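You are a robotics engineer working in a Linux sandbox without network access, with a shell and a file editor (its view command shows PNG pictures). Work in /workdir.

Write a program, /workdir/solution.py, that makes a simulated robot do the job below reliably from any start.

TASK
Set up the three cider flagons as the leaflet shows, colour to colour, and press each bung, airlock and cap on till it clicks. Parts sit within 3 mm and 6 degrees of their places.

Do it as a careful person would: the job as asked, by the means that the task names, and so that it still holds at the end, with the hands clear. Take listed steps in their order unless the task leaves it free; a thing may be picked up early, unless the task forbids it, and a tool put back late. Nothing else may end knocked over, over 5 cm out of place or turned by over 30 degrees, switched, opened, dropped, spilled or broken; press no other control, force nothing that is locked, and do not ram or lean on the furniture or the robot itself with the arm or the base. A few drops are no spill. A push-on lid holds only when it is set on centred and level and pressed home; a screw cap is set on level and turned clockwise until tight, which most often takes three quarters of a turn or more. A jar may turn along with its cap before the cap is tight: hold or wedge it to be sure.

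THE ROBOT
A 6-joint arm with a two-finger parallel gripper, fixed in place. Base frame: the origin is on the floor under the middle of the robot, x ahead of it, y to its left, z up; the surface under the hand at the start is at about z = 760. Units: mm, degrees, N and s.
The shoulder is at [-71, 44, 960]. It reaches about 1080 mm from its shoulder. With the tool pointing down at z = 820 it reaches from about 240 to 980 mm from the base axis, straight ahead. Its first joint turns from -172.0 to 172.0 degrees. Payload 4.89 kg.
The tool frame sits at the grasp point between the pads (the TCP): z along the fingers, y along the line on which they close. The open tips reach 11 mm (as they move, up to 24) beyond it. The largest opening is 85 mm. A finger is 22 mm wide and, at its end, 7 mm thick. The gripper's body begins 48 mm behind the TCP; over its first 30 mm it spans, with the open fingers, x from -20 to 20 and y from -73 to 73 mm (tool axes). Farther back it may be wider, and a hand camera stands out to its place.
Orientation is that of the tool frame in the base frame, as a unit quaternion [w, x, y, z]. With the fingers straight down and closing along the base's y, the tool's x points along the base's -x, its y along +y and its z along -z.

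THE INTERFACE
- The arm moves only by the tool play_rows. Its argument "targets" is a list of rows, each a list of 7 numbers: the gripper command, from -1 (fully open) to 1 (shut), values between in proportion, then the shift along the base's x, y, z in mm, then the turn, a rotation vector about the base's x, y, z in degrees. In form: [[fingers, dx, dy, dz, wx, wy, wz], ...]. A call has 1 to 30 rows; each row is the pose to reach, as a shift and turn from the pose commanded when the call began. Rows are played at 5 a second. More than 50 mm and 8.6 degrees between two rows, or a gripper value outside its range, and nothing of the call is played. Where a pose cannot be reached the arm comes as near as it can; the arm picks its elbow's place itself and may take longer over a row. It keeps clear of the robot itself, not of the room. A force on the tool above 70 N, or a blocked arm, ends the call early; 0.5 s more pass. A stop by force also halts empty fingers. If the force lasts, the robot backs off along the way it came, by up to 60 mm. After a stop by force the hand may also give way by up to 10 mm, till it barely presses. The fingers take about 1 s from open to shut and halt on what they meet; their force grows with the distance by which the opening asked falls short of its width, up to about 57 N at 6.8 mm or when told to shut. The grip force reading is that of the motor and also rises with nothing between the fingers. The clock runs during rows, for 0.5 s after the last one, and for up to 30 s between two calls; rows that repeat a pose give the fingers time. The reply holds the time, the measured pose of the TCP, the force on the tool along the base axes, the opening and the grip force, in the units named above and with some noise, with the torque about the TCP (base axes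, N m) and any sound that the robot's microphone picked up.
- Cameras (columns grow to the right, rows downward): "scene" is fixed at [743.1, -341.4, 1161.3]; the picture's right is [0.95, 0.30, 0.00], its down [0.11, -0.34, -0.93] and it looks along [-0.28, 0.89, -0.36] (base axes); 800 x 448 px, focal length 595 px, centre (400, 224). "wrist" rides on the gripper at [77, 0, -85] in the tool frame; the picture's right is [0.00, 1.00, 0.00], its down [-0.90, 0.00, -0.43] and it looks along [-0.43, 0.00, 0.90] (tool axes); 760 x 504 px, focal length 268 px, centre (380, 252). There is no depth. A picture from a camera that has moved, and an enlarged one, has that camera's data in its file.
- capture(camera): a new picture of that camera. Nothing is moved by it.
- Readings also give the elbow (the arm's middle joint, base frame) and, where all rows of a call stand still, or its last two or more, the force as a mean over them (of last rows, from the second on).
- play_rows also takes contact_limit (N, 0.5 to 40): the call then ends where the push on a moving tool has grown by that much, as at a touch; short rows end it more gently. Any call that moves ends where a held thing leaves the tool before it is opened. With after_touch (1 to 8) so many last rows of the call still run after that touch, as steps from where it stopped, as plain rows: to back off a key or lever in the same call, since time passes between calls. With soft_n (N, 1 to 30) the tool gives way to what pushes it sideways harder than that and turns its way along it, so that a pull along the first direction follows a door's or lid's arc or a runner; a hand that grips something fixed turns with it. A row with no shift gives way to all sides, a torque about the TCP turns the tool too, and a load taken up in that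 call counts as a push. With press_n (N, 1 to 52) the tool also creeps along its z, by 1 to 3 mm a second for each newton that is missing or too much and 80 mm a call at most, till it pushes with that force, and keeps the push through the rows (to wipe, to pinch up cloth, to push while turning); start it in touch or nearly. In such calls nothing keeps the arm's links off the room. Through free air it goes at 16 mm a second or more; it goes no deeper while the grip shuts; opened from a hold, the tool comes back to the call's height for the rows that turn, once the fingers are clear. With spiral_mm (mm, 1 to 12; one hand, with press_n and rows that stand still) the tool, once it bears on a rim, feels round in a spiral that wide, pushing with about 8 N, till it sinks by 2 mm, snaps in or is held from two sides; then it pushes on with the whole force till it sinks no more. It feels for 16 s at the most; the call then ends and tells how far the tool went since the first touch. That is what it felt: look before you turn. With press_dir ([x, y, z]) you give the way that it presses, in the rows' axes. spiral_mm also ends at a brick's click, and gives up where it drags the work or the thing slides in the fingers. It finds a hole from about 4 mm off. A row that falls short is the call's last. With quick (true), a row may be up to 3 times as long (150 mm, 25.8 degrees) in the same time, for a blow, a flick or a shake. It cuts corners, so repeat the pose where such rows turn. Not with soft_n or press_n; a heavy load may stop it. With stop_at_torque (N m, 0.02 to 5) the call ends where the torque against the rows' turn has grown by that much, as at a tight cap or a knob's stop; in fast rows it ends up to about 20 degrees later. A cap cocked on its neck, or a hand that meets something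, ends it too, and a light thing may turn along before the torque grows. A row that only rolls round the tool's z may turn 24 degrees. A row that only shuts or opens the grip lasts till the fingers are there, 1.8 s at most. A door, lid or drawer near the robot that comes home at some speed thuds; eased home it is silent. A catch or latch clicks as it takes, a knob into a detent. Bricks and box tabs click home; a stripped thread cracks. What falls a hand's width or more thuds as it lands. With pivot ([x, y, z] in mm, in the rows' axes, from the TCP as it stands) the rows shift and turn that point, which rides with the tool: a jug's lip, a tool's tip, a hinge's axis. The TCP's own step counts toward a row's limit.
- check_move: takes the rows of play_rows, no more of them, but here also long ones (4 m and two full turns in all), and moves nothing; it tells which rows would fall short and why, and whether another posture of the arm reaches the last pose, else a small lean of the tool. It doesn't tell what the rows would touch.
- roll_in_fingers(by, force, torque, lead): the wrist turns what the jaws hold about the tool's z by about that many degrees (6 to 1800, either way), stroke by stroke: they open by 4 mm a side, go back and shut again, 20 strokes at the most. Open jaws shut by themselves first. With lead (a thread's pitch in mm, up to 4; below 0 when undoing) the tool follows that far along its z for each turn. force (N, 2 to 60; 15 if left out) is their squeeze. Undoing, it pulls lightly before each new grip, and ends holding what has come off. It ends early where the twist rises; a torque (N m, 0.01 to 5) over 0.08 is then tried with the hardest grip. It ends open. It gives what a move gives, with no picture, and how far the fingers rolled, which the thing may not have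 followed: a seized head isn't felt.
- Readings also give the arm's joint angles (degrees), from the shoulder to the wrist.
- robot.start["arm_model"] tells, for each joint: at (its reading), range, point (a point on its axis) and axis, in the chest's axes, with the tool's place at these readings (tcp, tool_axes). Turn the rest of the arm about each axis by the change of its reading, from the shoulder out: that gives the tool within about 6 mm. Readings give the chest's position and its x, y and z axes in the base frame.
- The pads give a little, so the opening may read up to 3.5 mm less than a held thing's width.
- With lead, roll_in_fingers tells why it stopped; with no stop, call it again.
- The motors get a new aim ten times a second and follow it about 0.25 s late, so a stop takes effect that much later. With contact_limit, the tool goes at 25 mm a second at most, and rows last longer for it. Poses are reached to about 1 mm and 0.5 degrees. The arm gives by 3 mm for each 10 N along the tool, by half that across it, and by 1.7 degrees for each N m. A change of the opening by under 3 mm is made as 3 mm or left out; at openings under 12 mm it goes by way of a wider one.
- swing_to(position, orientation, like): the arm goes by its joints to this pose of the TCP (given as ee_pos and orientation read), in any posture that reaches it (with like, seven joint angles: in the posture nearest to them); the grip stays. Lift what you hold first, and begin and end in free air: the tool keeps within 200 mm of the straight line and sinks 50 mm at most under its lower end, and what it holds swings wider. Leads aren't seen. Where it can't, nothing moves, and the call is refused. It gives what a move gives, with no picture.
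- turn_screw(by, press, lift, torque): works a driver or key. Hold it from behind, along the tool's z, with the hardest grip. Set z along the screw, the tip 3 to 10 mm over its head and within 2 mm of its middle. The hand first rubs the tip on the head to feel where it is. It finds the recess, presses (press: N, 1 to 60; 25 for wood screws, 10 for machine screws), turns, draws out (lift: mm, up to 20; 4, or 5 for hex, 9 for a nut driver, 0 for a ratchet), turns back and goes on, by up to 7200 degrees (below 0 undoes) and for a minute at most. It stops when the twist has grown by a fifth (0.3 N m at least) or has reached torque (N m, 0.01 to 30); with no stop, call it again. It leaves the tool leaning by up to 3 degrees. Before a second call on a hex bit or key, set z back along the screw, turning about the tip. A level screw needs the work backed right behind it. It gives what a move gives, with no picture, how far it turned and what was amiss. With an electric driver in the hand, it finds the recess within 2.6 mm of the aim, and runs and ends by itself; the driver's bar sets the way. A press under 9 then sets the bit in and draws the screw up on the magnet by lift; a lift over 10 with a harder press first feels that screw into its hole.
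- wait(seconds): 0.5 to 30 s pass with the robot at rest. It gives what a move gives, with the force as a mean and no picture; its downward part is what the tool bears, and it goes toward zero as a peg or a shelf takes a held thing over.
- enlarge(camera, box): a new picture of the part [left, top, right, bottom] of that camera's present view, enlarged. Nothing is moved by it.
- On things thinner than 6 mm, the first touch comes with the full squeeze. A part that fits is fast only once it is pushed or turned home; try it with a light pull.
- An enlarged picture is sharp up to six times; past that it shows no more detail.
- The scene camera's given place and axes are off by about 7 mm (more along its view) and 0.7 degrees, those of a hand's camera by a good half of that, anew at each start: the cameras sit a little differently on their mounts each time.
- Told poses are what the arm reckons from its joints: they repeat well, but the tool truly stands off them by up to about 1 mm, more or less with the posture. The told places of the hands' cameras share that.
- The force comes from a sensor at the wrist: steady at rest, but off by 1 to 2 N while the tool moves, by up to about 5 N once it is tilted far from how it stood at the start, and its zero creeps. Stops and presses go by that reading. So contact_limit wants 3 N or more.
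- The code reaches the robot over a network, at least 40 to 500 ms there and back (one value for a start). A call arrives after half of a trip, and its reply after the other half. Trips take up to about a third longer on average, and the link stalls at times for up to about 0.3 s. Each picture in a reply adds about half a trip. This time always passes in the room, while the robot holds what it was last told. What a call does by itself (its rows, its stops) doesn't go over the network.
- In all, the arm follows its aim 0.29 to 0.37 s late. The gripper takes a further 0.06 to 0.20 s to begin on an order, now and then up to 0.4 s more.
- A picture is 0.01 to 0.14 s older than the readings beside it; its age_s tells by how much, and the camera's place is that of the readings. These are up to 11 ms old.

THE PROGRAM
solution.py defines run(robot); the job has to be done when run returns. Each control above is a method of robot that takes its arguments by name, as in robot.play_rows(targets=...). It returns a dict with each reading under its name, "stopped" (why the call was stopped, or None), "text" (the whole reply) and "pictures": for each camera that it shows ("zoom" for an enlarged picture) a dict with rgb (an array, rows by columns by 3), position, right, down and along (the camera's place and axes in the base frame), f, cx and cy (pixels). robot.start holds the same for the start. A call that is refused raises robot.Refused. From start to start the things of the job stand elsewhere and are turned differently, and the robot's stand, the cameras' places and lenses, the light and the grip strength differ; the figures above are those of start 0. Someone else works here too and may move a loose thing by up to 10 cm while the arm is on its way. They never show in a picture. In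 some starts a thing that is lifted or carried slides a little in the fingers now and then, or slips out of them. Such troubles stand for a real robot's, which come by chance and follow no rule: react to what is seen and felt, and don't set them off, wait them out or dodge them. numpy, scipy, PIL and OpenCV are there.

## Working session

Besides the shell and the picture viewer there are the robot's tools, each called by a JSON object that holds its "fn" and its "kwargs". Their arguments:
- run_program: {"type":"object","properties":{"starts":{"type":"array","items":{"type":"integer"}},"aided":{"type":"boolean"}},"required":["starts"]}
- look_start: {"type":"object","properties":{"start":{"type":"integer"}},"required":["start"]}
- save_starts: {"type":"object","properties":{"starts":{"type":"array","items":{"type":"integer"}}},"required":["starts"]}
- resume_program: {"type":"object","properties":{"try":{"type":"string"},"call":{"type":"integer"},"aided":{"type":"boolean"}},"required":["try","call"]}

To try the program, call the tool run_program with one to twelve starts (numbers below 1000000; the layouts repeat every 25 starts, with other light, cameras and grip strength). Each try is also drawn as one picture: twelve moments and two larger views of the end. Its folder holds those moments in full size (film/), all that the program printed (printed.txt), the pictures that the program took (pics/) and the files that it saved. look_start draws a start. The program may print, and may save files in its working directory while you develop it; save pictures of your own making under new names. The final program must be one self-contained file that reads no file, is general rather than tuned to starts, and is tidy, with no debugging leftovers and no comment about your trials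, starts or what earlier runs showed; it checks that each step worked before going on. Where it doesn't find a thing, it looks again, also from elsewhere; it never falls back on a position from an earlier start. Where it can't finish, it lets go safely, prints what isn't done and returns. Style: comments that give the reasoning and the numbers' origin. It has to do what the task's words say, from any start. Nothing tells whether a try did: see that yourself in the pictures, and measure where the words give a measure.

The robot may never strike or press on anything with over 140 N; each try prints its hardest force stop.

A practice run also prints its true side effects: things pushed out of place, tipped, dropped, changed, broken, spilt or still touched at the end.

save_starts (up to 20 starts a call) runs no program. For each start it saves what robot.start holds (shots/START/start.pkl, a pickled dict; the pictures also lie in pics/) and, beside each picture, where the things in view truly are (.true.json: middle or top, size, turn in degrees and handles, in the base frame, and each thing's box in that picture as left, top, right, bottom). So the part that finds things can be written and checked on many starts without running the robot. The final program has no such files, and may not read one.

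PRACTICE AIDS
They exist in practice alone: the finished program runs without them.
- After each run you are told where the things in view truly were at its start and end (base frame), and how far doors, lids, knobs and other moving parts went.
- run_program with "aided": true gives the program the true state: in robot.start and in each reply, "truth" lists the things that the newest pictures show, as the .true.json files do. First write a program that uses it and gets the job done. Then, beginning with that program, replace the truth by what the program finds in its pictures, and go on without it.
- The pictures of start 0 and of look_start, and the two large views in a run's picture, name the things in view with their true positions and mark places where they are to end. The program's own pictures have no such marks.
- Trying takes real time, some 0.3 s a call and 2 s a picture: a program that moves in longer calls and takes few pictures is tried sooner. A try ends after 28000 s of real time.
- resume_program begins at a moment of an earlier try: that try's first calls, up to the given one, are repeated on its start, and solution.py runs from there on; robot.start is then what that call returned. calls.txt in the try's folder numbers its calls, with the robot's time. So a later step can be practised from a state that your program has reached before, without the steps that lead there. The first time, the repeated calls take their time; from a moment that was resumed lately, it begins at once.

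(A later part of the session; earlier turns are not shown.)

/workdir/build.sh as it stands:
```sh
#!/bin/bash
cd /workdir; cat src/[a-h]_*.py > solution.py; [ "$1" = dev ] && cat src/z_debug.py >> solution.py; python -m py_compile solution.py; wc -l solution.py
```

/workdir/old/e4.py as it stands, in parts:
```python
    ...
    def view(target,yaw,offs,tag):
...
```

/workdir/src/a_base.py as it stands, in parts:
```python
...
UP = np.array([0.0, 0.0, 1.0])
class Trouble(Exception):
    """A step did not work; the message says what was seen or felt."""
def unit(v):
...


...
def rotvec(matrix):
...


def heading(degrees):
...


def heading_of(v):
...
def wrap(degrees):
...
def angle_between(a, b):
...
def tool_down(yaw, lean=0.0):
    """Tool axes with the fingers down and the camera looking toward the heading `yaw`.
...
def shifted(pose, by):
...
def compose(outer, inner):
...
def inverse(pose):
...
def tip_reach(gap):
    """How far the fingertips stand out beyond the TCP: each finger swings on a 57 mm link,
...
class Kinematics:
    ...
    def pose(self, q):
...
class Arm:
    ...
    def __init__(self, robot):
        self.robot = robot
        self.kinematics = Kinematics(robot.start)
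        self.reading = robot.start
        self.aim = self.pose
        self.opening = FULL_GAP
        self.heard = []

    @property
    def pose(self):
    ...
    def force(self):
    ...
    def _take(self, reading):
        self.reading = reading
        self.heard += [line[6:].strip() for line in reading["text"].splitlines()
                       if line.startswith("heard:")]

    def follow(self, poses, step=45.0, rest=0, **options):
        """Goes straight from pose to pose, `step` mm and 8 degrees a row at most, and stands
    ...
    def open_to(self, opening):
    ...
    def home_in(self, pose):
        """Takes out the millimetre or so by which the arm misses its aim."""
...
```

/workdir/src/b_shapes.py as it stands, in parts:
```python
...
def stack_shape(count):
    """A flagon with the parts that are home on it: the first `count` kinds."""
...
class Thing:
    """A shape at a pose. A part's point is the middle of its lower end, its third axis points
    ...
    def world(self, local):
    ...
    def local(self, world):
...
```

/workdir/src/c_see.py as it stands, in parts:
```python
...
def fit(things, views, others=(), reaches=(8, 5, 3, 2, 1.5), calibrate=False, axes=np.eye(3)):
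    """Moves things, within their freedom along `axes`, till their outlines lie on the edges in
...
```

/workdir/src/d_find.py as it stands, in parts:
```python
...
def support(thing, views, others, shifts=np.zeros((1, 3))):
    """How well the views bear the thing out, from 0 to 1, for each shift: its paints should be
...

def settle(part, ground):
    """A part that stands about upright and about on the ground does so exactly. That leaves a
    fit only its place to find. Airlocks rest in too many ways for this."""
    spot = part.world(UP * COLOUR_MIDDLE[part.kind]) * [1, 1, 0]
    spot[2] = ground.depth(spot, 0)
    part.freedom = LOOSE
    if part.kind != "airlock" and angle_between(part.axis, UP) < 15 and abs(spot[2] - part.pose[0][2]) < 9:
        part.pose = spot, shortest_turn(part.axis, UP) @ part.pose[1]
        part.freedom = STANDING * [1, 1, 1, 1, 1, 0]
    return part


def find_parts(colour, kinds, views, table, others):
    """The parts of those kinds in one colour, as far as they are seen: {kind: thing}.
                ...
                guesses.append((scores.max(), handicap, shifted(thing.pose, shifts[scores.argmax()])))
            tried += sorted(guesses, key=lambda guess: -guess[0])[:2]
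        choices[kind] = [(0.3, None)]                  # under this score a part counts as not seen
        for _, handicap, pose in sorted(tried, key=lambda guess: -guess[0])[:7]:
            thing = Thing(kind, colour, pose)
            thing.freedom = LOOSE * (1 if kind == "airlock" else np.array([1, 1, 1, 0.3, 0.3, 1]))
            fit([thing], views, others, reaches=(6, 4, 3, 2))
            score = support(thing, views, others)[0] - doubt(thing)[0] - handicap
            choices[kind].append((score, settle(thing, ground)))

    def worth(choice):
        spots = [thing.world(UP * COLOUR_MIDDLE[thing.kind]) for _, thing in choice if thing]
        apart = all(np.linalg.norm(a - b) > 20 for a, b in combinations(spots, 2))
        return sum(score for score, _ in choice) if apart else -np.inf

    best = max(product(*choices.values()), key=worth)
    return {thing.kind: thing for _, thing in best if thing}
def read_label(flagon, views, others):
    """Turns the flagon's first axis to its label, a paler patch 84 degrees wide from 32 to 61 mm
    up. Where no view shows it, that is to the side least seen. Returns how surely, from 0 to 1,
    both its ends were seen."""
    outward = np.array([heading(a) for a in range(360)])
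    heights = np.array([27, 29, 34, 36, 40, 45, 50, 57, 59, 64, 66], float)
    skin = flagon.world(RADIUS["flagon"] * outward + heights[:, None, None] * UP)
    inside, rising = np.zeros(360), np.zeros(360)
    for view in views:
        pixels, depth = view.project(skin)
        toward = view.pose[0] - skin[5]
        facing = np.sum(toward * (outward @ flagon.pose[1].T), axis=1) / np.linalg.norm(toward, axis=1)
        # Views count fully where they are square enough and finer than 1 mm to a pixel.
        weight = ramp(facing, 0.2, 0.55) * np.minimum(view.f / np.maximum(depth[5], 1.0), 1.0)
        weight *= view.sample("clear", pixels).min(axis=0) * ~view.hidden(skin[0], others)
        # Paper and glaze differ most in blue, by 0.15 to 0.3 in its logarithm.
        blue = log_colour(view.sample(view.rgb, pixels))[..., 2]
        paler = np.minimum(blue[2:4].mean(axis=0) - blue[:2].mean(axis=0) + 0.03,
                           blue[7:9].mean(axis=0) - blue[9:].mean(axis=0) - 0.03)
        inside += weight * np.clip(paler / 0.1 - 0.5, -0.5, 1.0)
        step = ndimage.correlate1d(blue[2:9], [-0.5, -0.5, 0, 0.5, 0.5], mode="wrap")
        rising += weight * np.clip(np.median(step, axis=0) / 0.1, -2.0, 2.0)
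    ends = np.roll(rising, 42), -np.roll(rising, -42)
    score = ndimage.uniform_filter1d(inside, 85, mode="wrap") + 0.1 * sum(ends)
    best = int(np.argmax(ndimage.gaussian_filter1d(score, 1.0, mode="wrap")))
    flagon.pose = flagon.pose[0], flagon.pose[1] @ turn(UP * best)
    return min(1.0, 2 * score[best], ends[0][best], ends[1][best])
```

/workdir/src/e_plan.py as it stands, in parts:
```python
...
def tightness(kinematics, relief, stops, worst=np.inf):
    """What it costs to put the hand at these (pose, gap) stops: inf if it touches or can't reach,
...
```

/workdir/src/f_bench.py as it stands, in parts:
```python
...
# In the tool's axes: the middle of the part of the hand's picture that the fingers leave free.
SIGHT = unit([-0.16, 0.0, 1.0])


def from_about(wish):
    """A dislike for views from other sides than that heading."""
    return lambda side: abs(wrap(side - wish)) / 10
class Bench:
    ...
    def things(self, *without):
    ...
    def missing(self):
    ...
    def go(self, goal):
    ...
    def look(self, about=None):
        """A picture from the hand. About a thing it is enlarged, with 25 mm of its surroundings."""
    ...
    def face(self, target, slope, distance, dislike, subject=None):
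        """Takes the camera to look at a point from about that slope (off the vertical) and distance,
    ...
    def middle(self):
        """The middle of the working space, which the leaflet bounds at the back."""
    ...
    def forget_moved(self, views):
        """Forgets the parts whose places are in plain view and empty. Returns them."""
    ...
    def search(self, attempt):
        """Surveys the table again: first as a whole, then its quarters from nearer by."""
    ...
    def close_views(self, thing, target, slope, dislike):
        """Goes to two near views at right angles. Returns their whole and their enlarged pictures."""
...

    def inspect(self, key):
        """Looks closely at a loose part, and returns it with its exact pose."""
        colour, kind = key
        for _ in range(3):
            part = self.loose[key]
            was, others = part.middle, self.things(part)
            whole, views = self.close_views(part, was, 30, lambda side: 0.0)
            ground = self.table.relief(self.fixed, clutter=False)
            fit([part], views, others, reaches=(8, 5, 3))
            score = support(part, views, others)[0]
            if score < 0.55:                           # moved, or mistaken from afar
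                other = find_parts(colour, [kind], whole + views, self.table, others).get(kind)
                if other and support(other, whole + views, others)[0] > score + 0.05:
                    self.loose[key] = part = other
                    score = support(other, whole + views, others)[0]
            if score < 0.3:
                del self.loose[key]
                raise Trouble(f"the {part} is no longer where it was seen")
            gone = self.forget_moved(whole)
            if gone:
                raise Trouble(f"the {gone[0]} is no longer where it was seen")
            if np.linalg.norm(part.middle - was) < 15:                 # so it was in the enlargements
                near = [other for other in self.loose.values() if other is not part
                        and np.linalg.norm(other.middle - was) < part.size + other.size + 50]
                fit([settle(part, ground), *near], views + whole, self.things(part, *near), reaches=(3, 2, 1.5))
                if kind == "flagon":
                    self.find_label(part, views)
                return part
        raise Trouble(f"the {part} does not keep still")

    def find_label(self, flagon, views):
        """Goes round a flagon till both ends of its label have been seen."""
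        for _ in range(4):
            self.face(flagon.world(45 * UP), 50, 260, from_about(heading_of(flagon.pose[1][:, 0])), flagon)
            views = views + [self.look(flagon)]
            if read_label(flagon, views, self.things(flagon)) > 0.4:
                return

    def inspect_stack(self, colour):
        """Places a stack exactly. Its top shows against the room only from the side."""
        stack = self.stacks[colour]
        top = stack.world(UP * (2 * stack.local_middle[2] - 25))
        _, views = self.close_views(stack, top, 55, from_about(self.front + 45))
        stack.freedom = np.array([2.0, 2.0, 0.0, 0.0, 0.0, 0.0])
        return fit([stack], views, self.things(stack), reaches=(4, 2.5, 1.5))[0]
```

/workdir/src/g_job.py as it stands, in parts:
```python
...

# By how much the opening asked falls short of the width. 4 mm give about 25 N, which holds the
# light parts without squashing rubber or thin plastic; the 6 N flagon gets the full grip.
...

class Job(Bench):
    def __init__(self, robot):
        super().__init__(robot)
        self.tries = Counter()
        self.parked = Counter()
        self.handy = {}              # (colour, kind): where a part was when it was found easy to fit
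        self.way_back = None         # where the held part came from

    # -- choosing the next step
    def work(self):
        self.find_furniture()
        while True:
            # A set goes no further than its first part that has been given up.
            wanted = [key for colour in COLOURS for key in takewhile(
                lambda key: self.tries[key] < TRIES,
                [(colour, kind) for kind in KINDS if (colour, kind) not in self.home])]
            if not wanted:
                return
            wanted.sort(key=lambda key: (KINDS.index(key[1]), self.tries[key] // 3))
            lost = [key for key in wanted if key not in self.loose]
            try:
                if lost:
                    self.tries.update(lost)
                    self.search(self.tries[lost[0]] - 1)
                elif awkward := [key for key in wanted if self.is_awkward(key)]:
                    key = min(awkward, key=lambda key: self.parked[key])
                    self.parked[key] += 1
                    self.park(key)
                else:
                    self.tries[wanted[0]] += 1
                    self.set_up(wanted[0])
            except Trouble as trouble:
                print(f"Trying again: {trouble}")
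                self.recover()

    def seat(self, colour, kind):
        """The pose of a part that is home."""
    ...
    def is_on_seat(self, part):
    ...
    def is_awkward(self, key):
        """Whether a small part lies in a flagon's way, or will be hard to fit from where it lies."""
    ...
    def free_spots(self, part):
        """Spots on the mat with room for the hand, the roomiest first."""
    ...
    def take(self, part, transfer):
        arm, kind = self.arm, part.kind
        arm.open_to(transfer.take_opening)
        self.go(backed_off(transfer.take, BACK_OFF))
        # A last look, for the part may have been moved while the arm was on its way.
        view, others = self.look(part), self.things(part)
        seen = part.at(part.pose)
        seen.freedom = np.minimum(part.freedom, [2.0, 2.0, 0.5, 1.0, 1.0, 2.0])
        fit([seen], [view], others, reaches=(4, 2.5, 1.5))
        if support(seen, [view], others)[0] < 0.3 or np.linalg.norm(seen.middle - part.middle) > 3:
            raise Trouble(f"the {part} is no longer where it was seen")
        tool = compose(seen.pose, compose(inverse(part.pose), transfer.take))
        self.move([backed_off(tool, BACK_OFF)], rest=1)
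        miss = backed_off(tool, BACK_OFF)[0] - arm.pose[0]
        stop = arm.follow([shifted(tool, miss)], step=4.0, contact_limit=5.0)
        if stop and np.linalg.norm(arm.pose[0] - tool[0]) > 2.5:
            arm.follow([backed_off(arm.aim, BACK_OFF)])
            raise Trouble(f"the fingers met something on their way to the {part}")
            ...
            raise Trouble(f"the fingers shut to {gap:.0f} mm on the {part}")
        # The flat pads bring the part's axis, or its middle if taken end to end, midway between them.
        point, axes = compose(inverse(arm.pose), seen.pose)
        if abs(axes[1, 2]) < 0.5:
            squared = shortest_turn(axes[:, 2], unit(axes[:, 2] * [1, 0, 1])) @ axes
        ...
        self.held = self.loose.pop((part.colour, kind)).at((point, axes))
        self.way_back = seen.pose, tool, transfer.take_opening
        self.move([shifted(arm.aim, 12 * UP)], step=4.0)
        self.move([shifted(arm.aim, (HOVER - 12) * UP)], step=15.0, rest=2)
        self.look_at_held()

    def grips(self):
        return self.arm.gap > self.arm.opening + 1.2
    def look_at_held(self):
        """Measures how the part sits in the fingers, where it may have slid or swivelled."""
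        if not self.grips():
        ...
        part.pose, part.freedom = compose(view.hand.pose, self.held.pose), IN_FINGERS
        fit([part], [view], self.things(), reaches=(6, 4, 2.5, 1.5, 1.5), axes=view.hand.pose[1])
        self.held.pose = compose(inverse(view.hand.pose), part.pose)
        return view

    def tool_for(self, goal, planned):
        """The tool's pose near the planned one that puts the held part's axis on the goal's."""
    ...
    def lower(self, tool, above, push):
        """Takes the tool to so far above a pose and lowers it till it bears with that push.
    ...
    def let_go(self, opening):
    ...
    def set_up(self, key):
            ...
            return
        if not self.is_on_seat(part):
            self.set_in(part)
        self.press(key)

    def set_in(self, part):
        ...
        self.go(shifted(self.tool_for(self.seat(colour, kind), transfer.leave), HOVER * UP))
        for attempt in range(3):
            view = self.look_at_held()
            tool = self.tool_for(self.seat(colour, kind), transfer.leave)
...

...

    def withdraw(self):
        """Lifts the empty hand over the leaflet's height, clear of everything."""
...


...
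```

View /workdir/v/a.png

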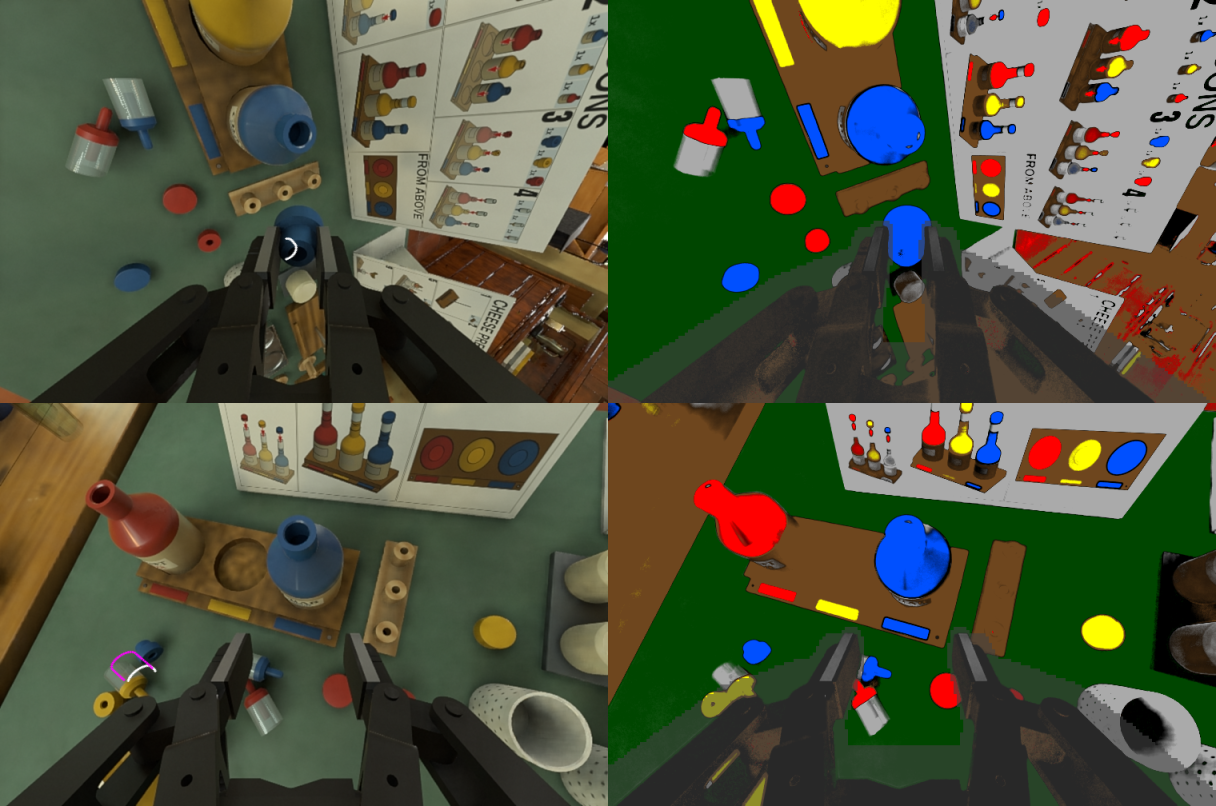

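```bash
cd /workdir; python - <<'E'
import re
def sub(path, old, new, count=1):
    s=open(path).read(); assert s.count(old)>=1, (path, old[:60]); assert count!=1 or s.count(old)==1,(path,old[:60],'many'); open(path,'w').write(s.replace(old,new))
A,C,D,F,G=('src/'+n for n in ('a_base.py','c_see.py','d_find.py','f_bench.py','g_job.py'))
sub(A,"        self.heard = []\n","        self.clicked = False\n")
sub(A,'''        self.heard += [line[6:].strip() for line in reading["text"].splitlines()
                       if line.startswith("heard:")]
''','''        self.clicked |= any(line.startswith("heard:") and ("snap" in line or "click" in line)
                            for line in reading["text"].splitlines())
''')
open(C,'a').write('''

def refit(thing, views, others, reach, axes=np.eye(3)):
    """Fits a thing whose pose may well be right already. A wide search can stray to the edge of
    a glare, so it counts only where it matches clearly more than a narrow one."""
    wide = thing.at(thing.pose)
    matched = fit([thing], views, others, (2, 1.5, 1.5), axes=axes)[0]
    more = fit([wide], views, others, (reach, 0.6 * reach, 2.5, 1.5, 1.5), axes=axes)[0]
    if more > matched + 0.03:
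        thing.pose, matched = wide.pose, more
    return matched
''')
sub(D,'''def settle(part, ground):
    """A part that stands about upright and about on the ground does so exactly. That leaves a
    fit only its place to find. Airlocks rest in too many ways for this."""''','''def settle(part, ground, tilt, height):
    """A part that stands upright and on the ground, within that tilt and height, does so exactly.
    That leaves a fit only its place to find. Airlocks rest in too many ways for this."""''')
sub(D,'''    if part.kind != "airlock" and angle_between(part.axis, UP) < 15 and abs(spot[2] - part.pose[0][2]) < 9:
''','''    upright = angle_between(part.axis, UP) < tilt and abs(spot[2] - part.pose[0][2]) < height
    if upright and part.kind != "airlock":
''')
sub(D,"settle(thing, ground)))","settle(thing, ground, 15, 9)))")
sub(D,'''Returns how surely, from 0 to 1,
    both its ends were seen."""''','''Returns how surely, from 0 to 1,
    the patch and one of its ends were seen."""''')
sub(D,"return min(1.0, 2 * score[best], ends[0][best], ends[1][best])","return min(1.0, 2 * score[best], max(ends[0][best], ends[1][best]) / 1.5)")
s=open(F).read()
i=s.index("    def inspect(self, key):"); j=s.index("    def inspect_stack(")
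s=s[:i]+'''    def inspect(self, key):
        """Looks closely at a loose part, and returns it with its exact pose."""
        colour, kind = key
        for _ in range(3):
            part = self.loose[key]
            was, others = part.middle, self.things(part)
            # On a flagon, which has its own colour, a part shows only from the side.
            slope = 55 if was[2] > self.table.level + 120 else 30
            whole, views = self.close_views(part, was, slope, lambda side: 0.0)
            part.freedom = LOOSE
            if refit(part, views, others, 8) < 0.65:   # moved, or mistaken from afar
                other = find_parts(colour, [kind], whole + views, self.table, others).get(kind)
                if other:
                    other.freedom = LOOSE
                    refit(other, whole + views, others, 5)
                    self.loose[key] = part = max(part, other, key=lambda p: support(p, whole + views, others))
            if support(part, whole + views, others)[0] < 0.3 or self.is_inside_stack(part):
                del self.loose[key]
                raise Trouble(f"the {part} is no longer where it was seen")
            gone = self.forget_moved(whole)
            if gone:
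                raise Trouble(f"the {gone[0]} is no longer where it was seen")
            if np.linalg.norm(part.middle - was) < 15:                 # so it was in the enlargements
                settle(part, self.table.relief(self.fixed, clutter=False), *SURELY_STANDING[kind])
                near = [other for other in self.loose.values() if other is not part
                        and np.linalg.norm(other.middle - was) < part.size + other.size + 50]
                fit([part, *near], views + whole, self.things(part, *near), reaches=(2.5, 2, 1.5))
                if kind == "flagon":
                    self.find_label(part, views)
                return part
        raise Trouble(f"the {part} does not keep still")

    def is_inside_stack(self, part):
        """A flagon's neck can pass for a part of its colour, but lower than a part can get."""
        if part.colour not in self.stacks:
            return False
        x, y, z = self.stacks[part.colour].local(part.middle)
        return np.hypot(x, y) < 30 and z + WELL_FLOOR < SEATED[part.kind] + LENGTH[part.kind] / 2 - 5

    def find_label(self, flagon, views):
        """Goes round a flagon till its label has been seen."""
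        for _ in range(4):
            self.face(flagon.world(45 * UP), 50, 260, from_about(heading_of(flagon.pose[1][:, 0])), flagon)
            views = views + [self.look(flagon)]
            if read_label(flagon, views, self.things(flagon)) > 0.4:
                return

'''+s[j:]
s=s.replace('''SIGHT = unit([-0.16, 0.0, 1.0])
''','''SIGHT = unit([-0.16, 0.0, 1.0])
# The tilt and height up to which a part seen from near by is taken to stand flat: three times
# what such a fit errs by, which is the more the shorter the part is.
SURELY_STANDING = {"flagon": (5, 4), "bung": (10, 4), "airlock": (0, 0), "cap": (8, 3)}
''')
open(F,'w').write(s)

s=open(G).read()
i=s.index("# By how much the opening asked"); j=s.index("class Job(Bench)")
s=s[:i]+'''# By how much the opening asked falls short of the width. 4 to 5 mm give about 25 N, which holds
# thin plastic without harm; rubber gives way and needs 12 mm for that. The full flagon gets all.
SQUEEZE = {"flagon": 12.0, "bung": 12.0, "airlock": 5.0, "cap": 4.5}
# The push with which a part is set in, less than makes it slide in that grip, and how deep it
# then is at the least if it has found its way in.
SET_IN = {"flagon": (5.0, 9.0), "bung": (10.0, 5.0), "airlock": (6.0, 12.0), "cap": (8.0, 4.0)}
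# Where to feel for the way in, one try after the other: the chamfers catch about 1.5 mm.
FEELERS = [np.zeros(3)] * 2 + [1.8 * heading(a) for a in (0, 180, 90, 270)]
# Shut fingertips press on the middle; for the airlock's open cup they part, to bear on its rim.
PRESS_GAP = {"bung": 0, "airlock": 22, "cap": 0}
HARDEST_PRESS = 55.0         # push fits take up to 45 N; the robot stops by itself at 70
TRIES = 7


'''+s[j:]
s=s.replace('''        self.tries = Counter()
        self.parked = Counter()
''','''        self.tries, self.searches, self.parked = Counter(), Counter(), Counter()
''')
s=s.replace('''            lost = [key for key in wanted if key not in self.loose]
            try:
                if lost:
                    self.tries.update(lost)
                    self.search(self.tries[lost[0]] - 1)
                elif awkward := [key for key in wanted if self.is_awkward(key)]:
''','''            due = wanted[0]
            # A part that is not due yet may come to light as the table empties, or be in the way.
            lost = [key for key in wanted if key not in self.loose
                    and (key == due or self.searches[key] < 2 + self.tries[due])]
            try:
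                if lost:
                    self.tries[due] += due in lost
                    self.searches.update(lost)
                    self.search(max(self.searches[key] for key in lost) - 1)
                    self.searches = Counter({key: self.searches[key] for key in self.missing()})
                elif awkward := [key for key in wanted if key in self.loose and self.is_awkward(key)]:
''')
s=s.replace('''                    self.tries[wanted[0]] += 1
                    self.set_up(wanted[0])
''','''                    self.tries[due] += 1
                    self.set_up(due)
''')
s=s.replace('''        fit([seen], [view], others, reaches=(4, 2.5, 1.5))
''','''        refit(seen, [view], others, 4)
''')
s=s.replace('''        self.way_back = seen.pose, tool, transfer.take_opening
''','''        self.way_back = seen.pose, tool, transfer.take_opening
        if seen.pose[0][2] > self.table.level + 100:   # it sat askew on a flagon, and can't go back there
            lowest = seen.world(np.vstack([piece.points for piece in seen.pieces]))[:, 2].min()
            move = next(self.free_spots(seen)) - [*seen.middle[:2], lowest]
            self.way_back = shifted(seen.pose, move), tool, transfer.take_opening
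''')
s=s.replace('''        fit([part], [view], self.things(), reaches=(6, 4, 2.5, 1.5, 1.5), axes=view.hand.pose[1])
        self.held.pose = compose(inverse(view.hand.pose), part.pose)
        return view
''','''        refit(part, [view], self.things(), 6, axes=view.hand.pose[1])
        self.held.pose = compose(inverse(view.hand.pose), part.pose)
''')
s=s.replace('''        if not self.is_on_seat(part):
            self.set_in(part)
        self.press(key)
''','''        self.arm.clicked = False
        if not self.is_on_seat(part):
            self.set_in(part)
        self.press(key)
''')
i=s.index("        for attempt in range(3):\n            view = self.look_at_held()"); j=s.index("    def withdraw(self):")
s=s[:i]+'''        for feeler in FEELERS:
            self.look_at_held()
            if colour in self.stacks:
                # Seen from the same spot as the held part, the arm's own error drops out.
                stack = self.stacks[colour]
                stack.freedom = np.array([1.0, 1.0, 0.0, 0.0, 0.0, 0.0])
                held = self.held.at(compose(self.arm.pose, self.held.pose))
                fit([stack], [self.look(stack)], [held, *self.things(stack)], reaches=(2, 1.5))
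            tool = shifted(self.tool_for(self.seat(colour, kind), transfer.leave), feeler)
            if self.lower(tool, depth + 6, push) < depth - sure:
                return self.let_go(transfer.leave_opening)
            self.move([shifted(tool, HOVER * UP)], step=15.0, rest=2)
        raise Trouble(f"the {part} does not find its way in")

    def touch(self, tool, above):
        """Lowers the empty hand from so far above a pose. Returns how far above it it touched."""
        self.move([shifted(tool, above * UP)], step=8.0, rest=2)
        self.arm.home_in(shifted(tool, above * UP))
        self.arm.follow([shifted(self.arm.aim, -(above + 7) * UP)], step=2.0, contact_limit=4.0)
        return self.arm.pose[0][2] - tool[0][2]

    def press(self, key):
        """Presses a part that sits on its seat straight down with the fingertips till it clicks.
        In the grip it would slide before that."""
        (colour, kind), arm = key, self.arm
        part, gap, play = self.loose[key], PRESS_GAP[kind], MOUTH[kind] - SEATED[kind]
        top = self.seat(colour, kind)[0] + UP * (LENGTH[kind] + tip_reach(gap))
        relief, now = self.table.relief(self.things()), self.kinematics.joints(arm.aim, slack=20)

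        def cost(pose):
            joints = self.kinematics.joints(pose)
            return np.inf if joints is None else np.abs(joints - now).max() / 180 + tightness(
                self.kinematics, relief, [(shifted(pose, UP * (play + 10)), gap)])

        tool = min(((top, tool_down(yaw)) for yaw in range(0, 360, 15)), key=cost)
        self.move([shifted(arm.aim, UP * max(0.0, top[2] + play + 20 - arm.aim[0][2]))])
        arm.open_to(gap)
        self.go(shifted(tool, UP * (play + 10)))
        free, proud = arm.force[2], self.touch(tool, play + 10)
        if -4 < proud < play + 4 and not arm.clicked:
            # Each step of 2.5 mm adds about 5 N.
            while not arm.clicked and arm.force[2] - free < HARDEST_PRESS and arm.pose[0][2] > top[2] - 8:
                if arm.follow([shifted(arm.aim, -2.5 * UP)], step=1.25, rest=1):
                    break
            if not arm.clicked:                        # the click may have come earlier, or gone unheard
                proud = self.touch(tool, play + 10)
        self.move([shifted(tool, UP * (play + 25))], step=8.0)
        if proud <= -4:
            del self.loose[key]
            raise Trouble(f"the {part} is not on its flagon")
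        if not arm.clicked and proud > 2:
            raise Trouble(f"the {part} has not clicked; its top is {proud:.0f} mm above its place")
        del self.loose[key]
        self.home.add(key)
        self.stacks[colour] = Thing("flagon", colour, self.stacks[colour].pose,
                                    stack_shape(KINDS.index(kind) + 1))
        self.inspect_stack(colour)

'''+s[j:]
open(G,'w').write(s)
E
cat > src/z_debug.py <<'E'


# ---- development only
import pickle, time, traceback, os
np.set_printoptions(precision=1, suppress=True, linewidth=200, legacy='1.25')
LOG = []; TRUTH = {'now': [], 'clock': 0}; CALL = [0]; JOB = []
SAY = open('say.txt', 'w'); TRACE = open('trace.txt', 'w')
class Spy:
    def __init__(s, r): s._r = r; s.start = r.start; s.Refused = r.Refused
    def __getattr__(s, n):
        f = getattr(s._r, n)
        def g(**kw):
            out = f(**kw); CALL[0] += 1
            if out.get('pictures') and 'truth' in out: TRUTH['now'] = out['truth']
            TRUTH['clock'] = out.get('clock') or TRUTH['clock']
            extra = [l for l in out['text'].splitlines() if l.startswith('heard')]
            if n == 'play_rows':
                r = np.array(kw['targets'][-1]); aim = JOB[0].arm.aim[0] + r[1:4]
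                print(CALL[0], 't%.1f' % TRUTH['clock'], 'n%d' % len(kw['targets']), 'd', r[1:4], 'at', np.array(out['ee_pos']), 'miss', out['ee_pos'] - aim, 'F', np.array(out.get('mean force') or out['force']),
                      'T', out['wrist_torque'], 'gap %.1f/%.0f' % (out['finger_gap'], out['gripper_force']), kw.get('contact_limit', ''), (out['stopped'] or '')[:60], *extra, file=TRACE, flush=True)
                if extra or out['stopped'] and 'as much as was asked' not in out['stopped']:
                    say('   !', extra, (out['stopped'] or '')[:150], 'F', out['force'])
            return out
        return g
def say(*a): print('%d t%.0f' % (CALL[0], TRUTH['clock']), *a, flush=True, file=SAY)
_print = print
def print(*a, **k):
    _print(*a, **k) if 'file' in k else (_print(CALL[0], *a), say('>>>', *a))
def err(thing):
    nm = {'flagon': 'stoneware flagon', 'cap': 'dust cap', 'stand': 'airlock stand'}.get(thing.kind, thing.kind)
    if thing.kind == 'flagon': thing = Thing('flagon', thing.colour, thing.pose)
    ts = [t for t in TRUTH['now'] if t['name'] == nm]
    if not ts: return 'tilt %.0f' % angle_between(thing.axis, UP)
    t = min(ts, key=lambda t: np.linalg.norm(t['centre'] - thing.middle))
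    s = 'err %s tilt %.0f/%d' % (thing.middle - t['centre'], angle_between(thing.axis, UP), t['tilt'])
    if thing.kind == 'flagon': s += ' label %.0f' % wrap(heading_of(thing.pose[1][:, 0]) - t['yaw'] + 90)
    return s
def dump(t): return None if t is None else (t.kind, t.colour, t.pose, len(t.pieces), t.freedom)
def hook(name, after=None, before=None):
    f = getattr(Job, name)
    def g(self, *a, **k):
        if before: before(self, *a)
        r = f(self, *a, **k)
        if after: after(self, r, *a)
        return r
    setattr(Job, name, g)
def logview(j, v, about=None):
    LOG.append(dict(call=CALL[0], zoom=about is not None, told=v.told, f=v.f, centre=v.centre, hand=v.hand.pose, gap=j.arm.gap, mount=j.camera.mount.copy(), mat=j.camera.mat,
                    about=dump(about), things=[dump(t) for t in j.things()], held=dump(j.held), truth=TRUTH['now']))
hook('look', logview)
hook('work', before=JOB.append)
hook('find_furniture', lambda j, r: say('survey: level %.1f' % j.table.level, 'mount', j.camera.mount.round(2).tolist(), 'missing', j.missing(), 'cpu %.0f' % time.process_time()))
hook('search', lambda j, r, a: say('search', a, 'missing', j.missing()))
MATCH = [0]
hook('inspect', lambda j, r, k: say('inspect', r, 'at', j.table.tray.local(r.middle), err(r), 'm%.2f' % MATCH[0], 'free' if r.freedom is LOOSE else ''))
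hook('inspect_stack', lambda j, r, c: say('  stack', c, '%.2f' % r, err(j.stacks[c]), j.table.tray.local(j.stacks[c].pose[0])))
hook('park', before=lambda j, k: say('PARK', k))
hook('take', before=lambda j, p, t: say('  take cost %.1f lean %.0f/%.0f open %d/%d' % (t.cost, angle_between(t.take[1][:, 2], -UP), angle_between(t.leave[1][:, 2], -UP), t.take_opening, t.leave_opening)))
def b_held(j): j._h = j.held.at(j.held.pose)
hook('look_at_held', lambda j, v: say('  held gap %.1f/%.0fN' % (j.arm.gap, j.arm.reading['gripper_force']), 'm%.2f' % MATCH[0], 'moved', j.held.middle - j._h.middle, rotvec(j.held.pose[1] @ j._h.pose[1].T), err(j.held.at(compose(j.arm.pose, j.held.pose)))), b_held)
def stack_err(j):
    s = j.stacks.get(j.held.colour)
    return 'stack %s %s' % (j.table.tray.local(s.pose[0])[:2], err(s)[:20]) if s else ''
hook('lower', lambda j, r, tool, *a: say('  lowered to %.1f' % r, 'xy', (j.arm.pose[0] - tool[0])[:2], 'F', j.arm.force, stack_err(j)))
hook('touch', lambda j, r, tool, *a: say('  touched at %.1f' % r, 'xy', (j.arm.pose[0] - tool[0])[:2], 'F', j.arm.force))
hook('press', lambda j, r, k: say('  pressed', k, 'clicked' if j.arm.clicked else 'SILENT'))
_refit, _read = refit, read_label
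def refit(*a, **k):
    MATCH[0] = _refit(*a, **k); return MATCH[0]
def read_label(*a):
    r = _read(*a); say('  label %.2f' % r, a[0].colour, err(a[0])); return r
_run = run
def run(robot):
    try: _run(Spy(robot))
    except Exception: print(traceback.format_exc())
    pickle.dump(LOG, open('log.pkl', 'wb')); print('end t %.0f cpu %.0f' % (TRUTH['clock'], time.process_time()))
E
./build.sh dev; python -m pyflakes solution.py 2>&1 | head; sed -n 1,3p runs/011_start3/calls.txt | cut -c1-200
```

```text
1906 solution.py
python3.13: No module named pyflakes
1 1.8 s play_rows
2 7.1 s play_rows
3 7.2 s capture
```

{"fn": "run_program", "kwargs": {"starts": [3,0,6,16], "aided": true}}

```text
start 3: the program ran to its end; ended at 787 s after 368 calls; force stops 0; side effects: none; picture: runs/015_start3/film.png
truly, at the start (base frame, mm): stoneware flagon middle [502.0, 720.0, 807.0], turned -4.0 degrees; stoneware flagon middle [594.0, 844.0, 807.0], turned -130.0 degrees; stoneware flagon middle [324.0, 557.0, 807.0], turned -1.0 degrees; bung middle [745.0, 295.0, 753.0], turned -57.0 degrees; airlock middle [592.0, 376.0, 756.0], turned -177.0 degrees; dust cap middle [689.0, 340.0, 746.0], turned -11.0 degrees; bung middle [400.0, 473.0, 753.0], turned -47.0 degrees; airlock middle [451.0, 489.0, 756.0], turned -151.0 degrees; dust cap middle [894.0, 309.0, 746.0], turned -173.0 degrees; bung middle [782.0, 552.0, 753.0], turned 7.0 degrees; airlock middle [613.0, 417.0, 756.0], turned -142.0 degrees; dust cap middle [680.0, 206.0, 746.0], turned -178.0 degrees; apple middle [105.0, 630.0, 792.0], turned 130.0 degrees; apple middle [169.0, 694.0, 791.0], turned -145.0 degrees; quince middle [258.0, 774.0, 801.0], turned 44.0 degrees
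truly, at the end (base frame, mm): stoneware flagon middle [577.0, 638.0, 813.0], turned -48.0 degrees; stoneware flagon middle [652.0, 562.0, 813.0], turned -44.0 degrees; stoneware flagon middle [730.0, 484.0, 813.0], turned -39.0 degrees; bung middle [577.0, 639.0, 881.0], turned -157.0 degrees; airlock middle [592.0, 376.0, 756.0], turned -177.0 degrees; dust cap middle [689.0, 340.0, 746.0], turned -11.0 degrees; bung middle [652.0, 562.0, 881.0], turned -68.0 degrees; airlock middle [451.0, 489.0, 756.0], turned -151.0 degrees; dust cap middle [894.0, 309.0, 746.0], turned -173.0 degrees; bung middle [782.0, 553.0, 753.0], turned 21.0 degrees; airlock middle [613.0, 417.0, 756.0], turned -142.0 degrees; dust cap middle [680.0, 206.0, 746.0], turned -178.0 degrees; cider flagons leaflet middle [923.0, 632.0, 873.0], turned -42.0 degrees; airlock stand middle [815.0, 413.0, 755.0], turned -45.0 degrees; cheese mould middle [841.0, 231.0, 771.0], turned -45.0 degrees; curd middle [1023.0, 307.0, 769.0], turned -45.0 degrees
truly, parts that move: left balance pan turns from -10 (shut) to 10 (open) degrees: 0 at the start, 0 to 0 on the way, 0 at the end
40 Trying again: the red flagon is no longer where it was seen
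355 Trying again: the blue bung does not find its way in
367 Trying again: the camera can't be brought to look there
367 Trying again: the camera can't be brought to look there
367 Trying again: the camera can't be brought to look there
367 Trying again: the camera can't be brought to look there
367 Trying again: the camera can't be brought to look there
367 Trying again: the camera can't be brought to look there
367 Trying again: the camera can't be brought to look there
367 Trying again: the camera can't be brought to look there
367 Trying again: the camera can't be brought to look there
367 Trying again: the camera can't be brought to look there
367 Trying again: the camera can't be brought to look there
367 Trying again: the camera can't be brought to look there
367 Trying again: the camera can't be brought to look there
367 Trying again: the camera can't be brought to look there
367 Trying again: the camera can't be brought to look there
367 Trying again: the camera can't be brought to look there
367 Trying again: the camera can't be brought to look there
367 Trying again: the camera can't be brought to look there
367 Trying again: the camera can't be brought to look there
367 Trying again: the camera can't be brought to look there
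368 Not in place: blue bung, red airlock, yellow airlock, blue airlock, red cap, yellow cap, blue cap.
368 end t 787 cpu 801

start 0: the program ran to its end; ended at 1394 s after 705 calls; force stops 0; side effects: none; picture: runs/015_start0/film.png
truly, at the start (base frame, mm): stoneware flagon middle [369.0, 611.0, 807.0], turned -30.0 degrees; stoneware flagon middle [467.0, 716.0, 807.0], turned -61.0 degrees; stoneware flagon middle [387.0, 336.0, 807.0], turned 125.0 degrees; bung middle [563.0, 225.0, 753.0], turned -35.0 degrees; airlock middle [482.0, 212.0, 756.0], turned -30.0 degrees; dust cap middle [496.0, 302.0, 746.0], turned 50.0 degrees; bung middle [554.0, 659.0, 753.0], turned -140.0 degrees; airlock middle [538.0, 443.0, 782.0], turned -22.0 degrees; dust cap middle [643.0, 195.0, 746.0], turned -136.0 degrees; bung middle [619.0, 617.0, 753.0], turned -109.0 degrees; airlock middle [599.0, 583.0, 756.0], turned 46.0 degrees; dust cap middle [413.0, 472.0, 746.0], turned -5.0 degrees; apple middle [98.0, 623.0, 791.0], turned -145.0 degrees; apple middle [35.0, 559.0, 792.0], turned 130.0 degrees; quince middle [187.0, 704.0, 801.0], turned 44.0 degrees; right balance pan middle [-18.0, 760.0, 877.0], turned to 0.0 degrees (shut -10.0, open 10.0)
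truly, at the end (base frame, mm): stoneware flagon middle [505.0, 566.0, 813.0], turned -45.0 degrees; stoneware flagon middle [582.0, 491.0, 813.0], turned -47.0 degrees; stoneware flagon middle [657.0, 413.0, 813.0], turned -41.0 degrees; bung middle [505.0, 566.0, 881.0], turned 112.0 degrees; airlock middle [505.0, 566.0, 907.0], turned 120.0 degrees; dust cap middle [505.0, 566.0, 940.0], turned -160.0 degrees; bung middle [582.0, 491.0, 881.0], turned 111.0 degrees; airlock middle [582.0, 491.0, 907.0], turned -53.0 degrees; dust cap middle [582.0, 491.0, 940.0], turned 14.0 degrees; bung middle [657.0, 413.0, 881.0], turned -21.0 degrees; airlock middle [657.0, 413.0, 907.0], turned -35.0 degrees; dust cap middle [657.0, 413.0, 940.0], turned 145.0 degrees; airlock stand middle [745.0, 342.0, 755.0], turned -45.0 degrees
truly, parts that move: right balance pan turns from -10 (shut) to 10 (open) degrees: 0 at the start, 0 to 0 on the way, 0 at the end; left balance pan turns from -10 (shut) to 10 (open) degrees: 0 at the start, 0 to 0 on the way, 0 at the end; balance beam turns from 0 (shut) to 8 (open) degrees: -0 at the start, -0 to -0 on the way, -0 at the end
311 Trying again: the yellow bung does not find its way in
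705 All three flagons are set up.
705 end t 1394 cpu 92

start 6: the program ran to its end; ended at 1827 s after 889 calls; force stops 0; side effects: none; picture: runs/015_start6/film.png
truly, at the start (base frame, mm): stoneware flagon middle [475.0, 668.0, 807.0], turned 94.0 degrees; stoneware flagon middle [644.0, 816.0, 807.0], turned 80.0 degrees; stoneware flagon middle [329.0, 485.0, 807.0], turned 92.0 degrees; bung middle [712.0, 588.0, 753.0], turned -12.0 degrees; airlock middle [857.0, 273.0, 756.0], turned 52.0 degrees; dust cap middle [549.0, 331.0, 746.0], turned -26.0 degrees; bung middle [584.0, 227.0, 753.0], turned -55.0 degrees; airlock middle [631.0, 492.0, 763.0], turned -64.0 degrees; dust cap middle [678.0, 276.0, 746.0], turned -130.0 degrees; bung middle [467.0, 417.0, 753.0], turned 56.0 degrees; airlock middle [837.0, 446.0, 756.0], turned 35.0 degrees; dust cap middle [675.0, 127.0, 746.0], turned 79.0 degrees; cheese mould middle [841.0, 160.0, 771.0], turned -45.0 degrees; airlock stand middle [815.0, 342.0, 755.0], turned -45.0 degrees; cheese mould middle [884.0, 68.0, 771.0], turned -45.0 degrees; curd middle [964.0, 176.0, 769.0], turned -45.0 degrees
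truly, at the end (base frame, mm): stoneware flagon middle [577.0, 565.0, 813.0], turned -45.0 degrees; stoneware flagon middle [653.0, 489.0, 813.0], turned -46.0 degrees; stoneware flagon middle [730.0, 413.0, 813.0], turned -46.0 degrees; bung middle [578.0, 566.0, 881.0], turned -105.0 degrees; airlock middle [578.0, 566.0, 907.0], turned 180.0 degrees; dust cap middle [578.0, 566.0, 940.0], turned -85.0 degrees; bung middle [652.0, 490.0, 881.0], turned -93.0 degrees; airlock middle [652.0, 490.0, 907.0], turned 92.0 degrees; dust cap middle [652.0, 490.0, 940.0], turned 125.0 degrees; bung middle [729.0, 413.0, 881.0], turned -96.0 degrees; airlock middle [729.0, 413.0, 907.0], turned -39.0 degrees; dust cap middle [729.0, 413.0, 940.0], turned 109.0 degrees; airlock stand middle [815.0, 342.0, 755.0], turned -45.0 degrees
truly, parts that move: balance beam turns from 0 (shut) to 8 (open) degrees: -0 at the start, -0 to -0 on the way, -0 at the end; right balance pan turns from -10 (shut) to 10 (open) degrees: 0 at the start, 0 to 0 on the way, 0 at the end; left balance pan turns from -10 (shut) to 10 (open) degrees: 0 at the start, 0 to 0 on the way, 0 at the end
42 Trying again: stopped in row 10: the held thing left the tool; the commanded pose is now the measured one
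86 Trying again: the blue airlock is no longer where it was seen
178 Trying again: the arm finds no clear way
208 Trying again: the yellow flagon is no longer where it was seen
236 Trying again: the arm finds no clear way
334 Trying again: the arm finds no clear way
889 All three flagons are set up.
889 end t 1827 cpu 107

start 16: the program ran to its end; ended at 1649 s after 738 calls; force stops 0; side effects: none; picture: runs/015_start16/film.png
truly, at the start (base frame, mm): stoneware flagon middle [627.0, 612.0, 807.0], turned -169.0 degrees; stoneware flagon middle [636.0, 497.0, 807.0], turned 169.0 degrees; stoneware flagon middle [620.0, 777.0, 807.0], turned 149.0 degrees; bung middle [534.0, 500.0, 753.0], turned -169.0 degrees; airlock middle [109.0, 692.0, 757.0], turned 162.0 degrees; dust cap middle [460.0, 833.0, 746.0], turned -164.0 degrees; bung middle [232.0, 713.0, 753.0], turned -127.0 degrees; airlock middle [282.0, 593.0, 762.0], turned -90.0 degrees; dust cap middle [230.0, 916.0, 746.0], turned 167.0 degrees; bung middle [336.0, 491.0, 753.0], turned 26.0 degrees; airlock middle [246.0, 789.0, 756.0], turned 55.0 degrees; dust cap middle [322.0, 767.0, 746.0], turned 10.0 degrees; curd middle [-57.0, 510.0, 769.0], turned -180.0 degrees; cider flagons leaflet middle [333.0, 347.0, 873.0], turned -179.0 degrees; airlock stand middle [142.0, 595.0, 755.0], turned -176.0 degrees; curd middle [-57.0, 594.0, 769.0], turned -180.0 degrees
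truly, at the end (base frame, mm): stoneware flagon middle [494.0, 592.0, 813.0], turned -179.0 degrees; stoneware flagon middle [385.0, 593.0, 813.0], turned -178.0 degrees; stoneware flagon middle [278.0, 591.0, 813.0], turned -178.0 degrees; bung middle [494.0, 592.0, 881.0], turned 53.0 degrees; airlock middle [494.0, 592.0, 907.0], turned -25.0 degrees; dust cap middle [494.0, 592.0, 940.0], turned -149.0 degrees; bung middle [385.0, 593.0, 881.0], turned -3.0 degrees; airlock middle [385.0, 593.0, 907.0], turned 144.0 degrees; dust cap middle [385.0, 593.0, 940.0], turned 166.0 degrees; bung middle [278.0, 592.0, 881.0], turned -46.0 degrees; airlock middle [278.0, 592.0, 907.0], turned 134.0 degrees; dust cap middle [278.0, 592.0, 940.0], turned 10.0 degrees; cider flagons leaflet middle [333.0, 347.0, 873.0], turned -179.0 degrees; airlock stand middle [142.0, 595.0, 755.0], turned -177.0 degrees; curd middle [-57.0, 510.0, 769.0], turned -180.0 degrees; curd middle [-57.0, 594.0, 769.0], turned -180.0 degrees
truly, parts that move: left balance pan turns from -10 (shut) to 10 (open) degrees: 0 at the start, 0 to 0 on the way, 0 at the end
461 Trying again: stopped in row 5: the held thing left the tool; the commanded pose is now the measured one
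738 All three flagons are set up.
738 end t 1649 cpu 119
```

```bash
cd /workdir; grep -v "camera can't" runs/015_start3/say.txt | cut -c1-150
```

```text
16 t40   label 1.00 red err [-0.1  1.3  0.4] tilt 0/0 label -1
16 t40   label 0.23 yellow err [-0.7  1.6  0.4] tilt 0/0 label -1
16 t40   label 0.29 blue err [-1.2  1.2  0.4] tilt 0/0 label -2
27 t88 survey: level 739.8 mount [3.25, 1.16, 6.66, 0.24, -0.01, 0.11] missing [] cpu 28
35 t112   label 1.00 red err [-0.4  0.3  0.3] tilt 0/0 label -1
35 t112 inspect red flagon at [-218.7    5.    67.5] err [-0.4  0.3  0.3] tilt 0/0 label -1 m0.94 
35 t112   take cost 0.0 lean 0/0 open 52/52
40 t127 >>> Trying again: the red flagon is no longer where it was seen
56 t159   label 0.81 red err [-1.2  0.9  0.3] tilt 0/0 label 1
56 t159 inspect red flagon at [-260.7   44.4   67.5] err [-1.2  0.9  0.3] tilt 0/0 label 1 m0.92 
56 t159   take cost 1.3 lean 15/15 open 52/52
67 t182   held gap 34.1/50N m0.90 moved [-0.3 -0.   0.5] [-0.   0.5 -0. ] err [-0.9  0.7 -0.5] tilt 0/0 label 1
69 t186   held gap 34.1/50N m0.87 moved [-0.2 -0.1  0.3] [0.  0.1 0. ] err [-0.4  0.9 -0.9] tilt 0/0 label 2
74 t196   lowered to -0.7 xy [-0.2  0.3] F [-0.8  0.  -6.5] 
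84 t213   label 0.97 red err [-0.1  0.8  0.3] tilt 0/0 label 1
84 t213 inspect red flagon at [-108.5    0.1   73.5] err [-0.1  0.8  0.3] tilt 0/0 label 1 m0.93 
94 t240   label 1.00 yellow err [-1.5  0.1  0.3] tilt 0/0 label -1
94 t240 inspect yellow flagon at [-242.1  156.8   67.5] err [-1.5  0.1  0.3] tilt 0/0 label -1 m0.95 
94 t240   take cost 3.4 lean 30/30 open 52/52
104 t260   held gap 34.1/50N m0.85 moved [0.5 0.1 1.4] [ 0.   0.2 -0. ] err [-0.7  0.  -1.5] tilt 0/0 label -1
107 t269   held gap 34.1/50N m0.74 moved [-0.4  0.  -1.7] [ 0.  -0.9 -0. ] err [0.2 0.8 0.5] tilt 1/0 label -1
112 t278   lowered to 0.4 xy [-0.4 -0.3] F [-0.8  1.1 -5.4] 
122 t296   label 1.00 yellow err [-0.7  1.3  0.3] tilt 0/0 label -0
122 t296 inspect yellow flagon at [-1.  -0.6 73.5] err [-0.7  1.3  0.3] tilt 0/0 label -0 m0.91 
132 t317   label 1.00 blue err [-0.9  0.7  0.3] tilt 0/0 label 0
132 t317 inspect blue flagon at [-229.7 -236.2   67.5] err [-0.9  0.7  0.3] tilt 0/0 label 0 m0.88 
132 t317   take cost 0.0 lean 0/0 open 52/52
141 t334   held gap 34.1/49N m0.87 moved [0.2 0.2 0. ] [-0.   1.3  0. ] err [-0.7  0.2 -0.9] tilt 1/0 label 0
144 t344   held gap 34.1/50N m0.89 moved [ 0.1  0.  -0.2] [-0.1 -0.2  0. ] err [ 0.6  0.7 -0.7] tilt 0/1 label 0
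149 t353   lowered to 0.1 xy [-1.1  0.3] F [-1.2  0.6 -5.3] 
159 t372   label 1.00 blue err [-0.4  1.1  0.3] tilt 0/0 label 0
159 t372 inspect blue flagon at [106.8  -0.5  73.5] err [-0.4  1.1  0.3] tilt 0/0 label 0 m0.85 
165 t381 inspect red bung at [ 253.6 -122.9   13. ] err [-0.4  0.7 -0.2] tilt 0/0 m0.96 
165 t381   take cost 1.6 lean 0/0 open 49/49
176 t408   held gap 23.5/22N m0.70 moved [-0.5 -0.   0.6] [ 0. -0.  0.] err [-0.   0.1 -0.6] tilt 0/0
180 t422   held gap 23.5/22N m0.68 moved [-0.3 -0.   0.4] [0.  0.2 0. ] err [-1.   1.  -1.1] tilt 0/0
186 t431   lowered to 9.7 xy [0.  0.3] F [-0.6 -0.5  0.5] stack [-108.1    0.2] err [0.3 0.6 0.3] ti
188 t434   held gap 30.0/50N m0.90 moved [ 0.6  0.1 -1.7] [ 0.  -0.8 -0. ] err [-0.1  1.1  0.1] tilt 1/2
194 t443   lowered to -0.1 xy [-0.1  0.5] F [-0.3  0.3  0.7] stack [-108.3    0.5] err [-0.6  1.   0.3]
204 t462   touched at -0.9 xy [0.1 0.5] F [-0.2  1.   0.5]
222 t490   touched at -1.1 xy [ 0.8 -0.5] F [-0.5  0.1  1. ]
230 t504   stack red 0.93 err [-1.2  1.   0.3] tilt 0/0 label 2 [-108.7    0.1    6. ]
230 t504   pressed ('red', 'bung') SILENT
236 t514 inspect yellow bung at [-115.8 -242.    13. ] err [-0.6  0.  -0.2] tilt 0/0 m0.96 
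236 t514   take cost 1.6 lean 0/0 open 49/49
246 t537   held gap 22.3/20N m0.72 moved [-1.  -0.   0.2] [ 0.  -0.1  0. ] err [-1.2 -0.1 -0.7] tilt 0/0
249 t545   held gap 22.3/20N m0.76 moved [-0.2 -0.1  0.3] [0.  0.1 0. ] err [-1.   0.9 -1.7] tilt 0/0
255 t555   lowered to -1.2 xy [-0.2 -0. ] F [0.1 0.  0.4] stack [-1.  -0.5] err [-0.6  1.3  0.3]
265 t573   touched at -0.9 xy [ 0.2 -0.1] F [-0.6  0.6 -0.2]
283 t601   touched at -0.8 xy [-0.4  0.4] F [-0.9 -0.1  0.8]
291 t615   stack yellow 0.84 err [-0.8  0.3  0.3] tilt 0/0 label -0 [-1.1 -0.7  6. ]
291 t615   pressed ('yellow', 'bung') SILENT
298 t628 inspect blue bung at [97.7 85.5 13. ] err [ 0.1  1.2 -0.2] tilt 0/0 m0.93 
298 t628   take cost 6.3 lean 0/0 open 49/49
307 t648   held gap 23.5/23N m0.66 moved [-0.5 -0.1  0.5] [ 0.  -0.1  0. ] err [-0.   0.3 -0.5] tilt 0/0
312 t666   held gap 23.5/24N m0.70 moved [-0.4 -0.1  0.4] [ 0.  -0.1  0. ] err [-1.3  1.1 -0.9] tilt 0/0
315 t672   lowered to 9.9 xy [ 0.3 -0.1] F [-0.5  0.6  1.2] stack [106.7  -0.4] err [-0.4  1.2  0.3]
317 t674   held gap 30.5/50N m0.88 moved [ 0.5  0.1 -1.6] [ 0.  -0.7 -0. ] err [0.3 1.1 0. ] tilt 1/2
322 t681   lowered to 11.6 xy [ 0.4 -0.2] F [-0.3  0.7  0.1] stack [106.9  -0.2] err [-0.2  1.2  0.3]
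324 t683   held gap 30.5/49N m0.90 moved [ 0.2  0.  -0.3] [ 0.  -0.2 -0. ] err [0.4 0.8 0.3] tilt 0/2
330 t692   lowered to 11.9 xy [-0.4  0.4] F [0.4 0.8 0.9] stack [106.8  -0.1] err [-0.1  1.3  0.3]
332 t694   held gap 30.5/50N m0.86 moved [-0.  -0.  -0.2] [ 0.  -0.2 -0. ] err [0.  0.5 0.4] tilt 0/2
338 t703   lowered to 11.9 xy [ 0.5 -0.6] F [1.4 0.7 0.4] stack [107.    0.7] err [-0.4  0.8  0.3]
340 t705   held gap 30.5/49N m0.91 moved [ 0.7 -0.  -0.1] [0.  1.4 0. ] err [0.3 0.6 0.9] tilt 1/2
346 t713   lowered to 11.6 xy [-0.3 -0.2] F [-0.7  0.8 -0.6] stack [107.3   0.9] err [-0.1  0.7  0.3]
348 t716   held gap 29.5/50N m0.89 moved [-0.2  0.  -0.7] [-0.   0.5 -0. ] err [ 0.3  0.5 -0.5] tilt 0/1
354 t724   lowered to 12.2 xy [-0.6  0.2] F [-2.8 -0.2  2.3] stack [107.5   0.7] err [-0.   1.3  0.3]
355 t726 >>> Trying again: the blue bung does not find its way in
360 t744   held gap 29.3/50N m0.90 moved [ 1.1 -0.1 -0.3] [ 0.   1.4 -0. ] err [-0.2  0.7  0.2] tilt 2/5
365 t752   lowered to 1.4 xy [0.  0.2] F [-0.2  0.7  0.9] stack [107.5   0.7] err [-1.   2.3  0.3]
368 t787 >>> Not in place: blue bung, red airlock, yellow airlock, blue airlock, red cap, yellow cap, blue cap.
368 t787 >>> end t 787 cpu 801
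```

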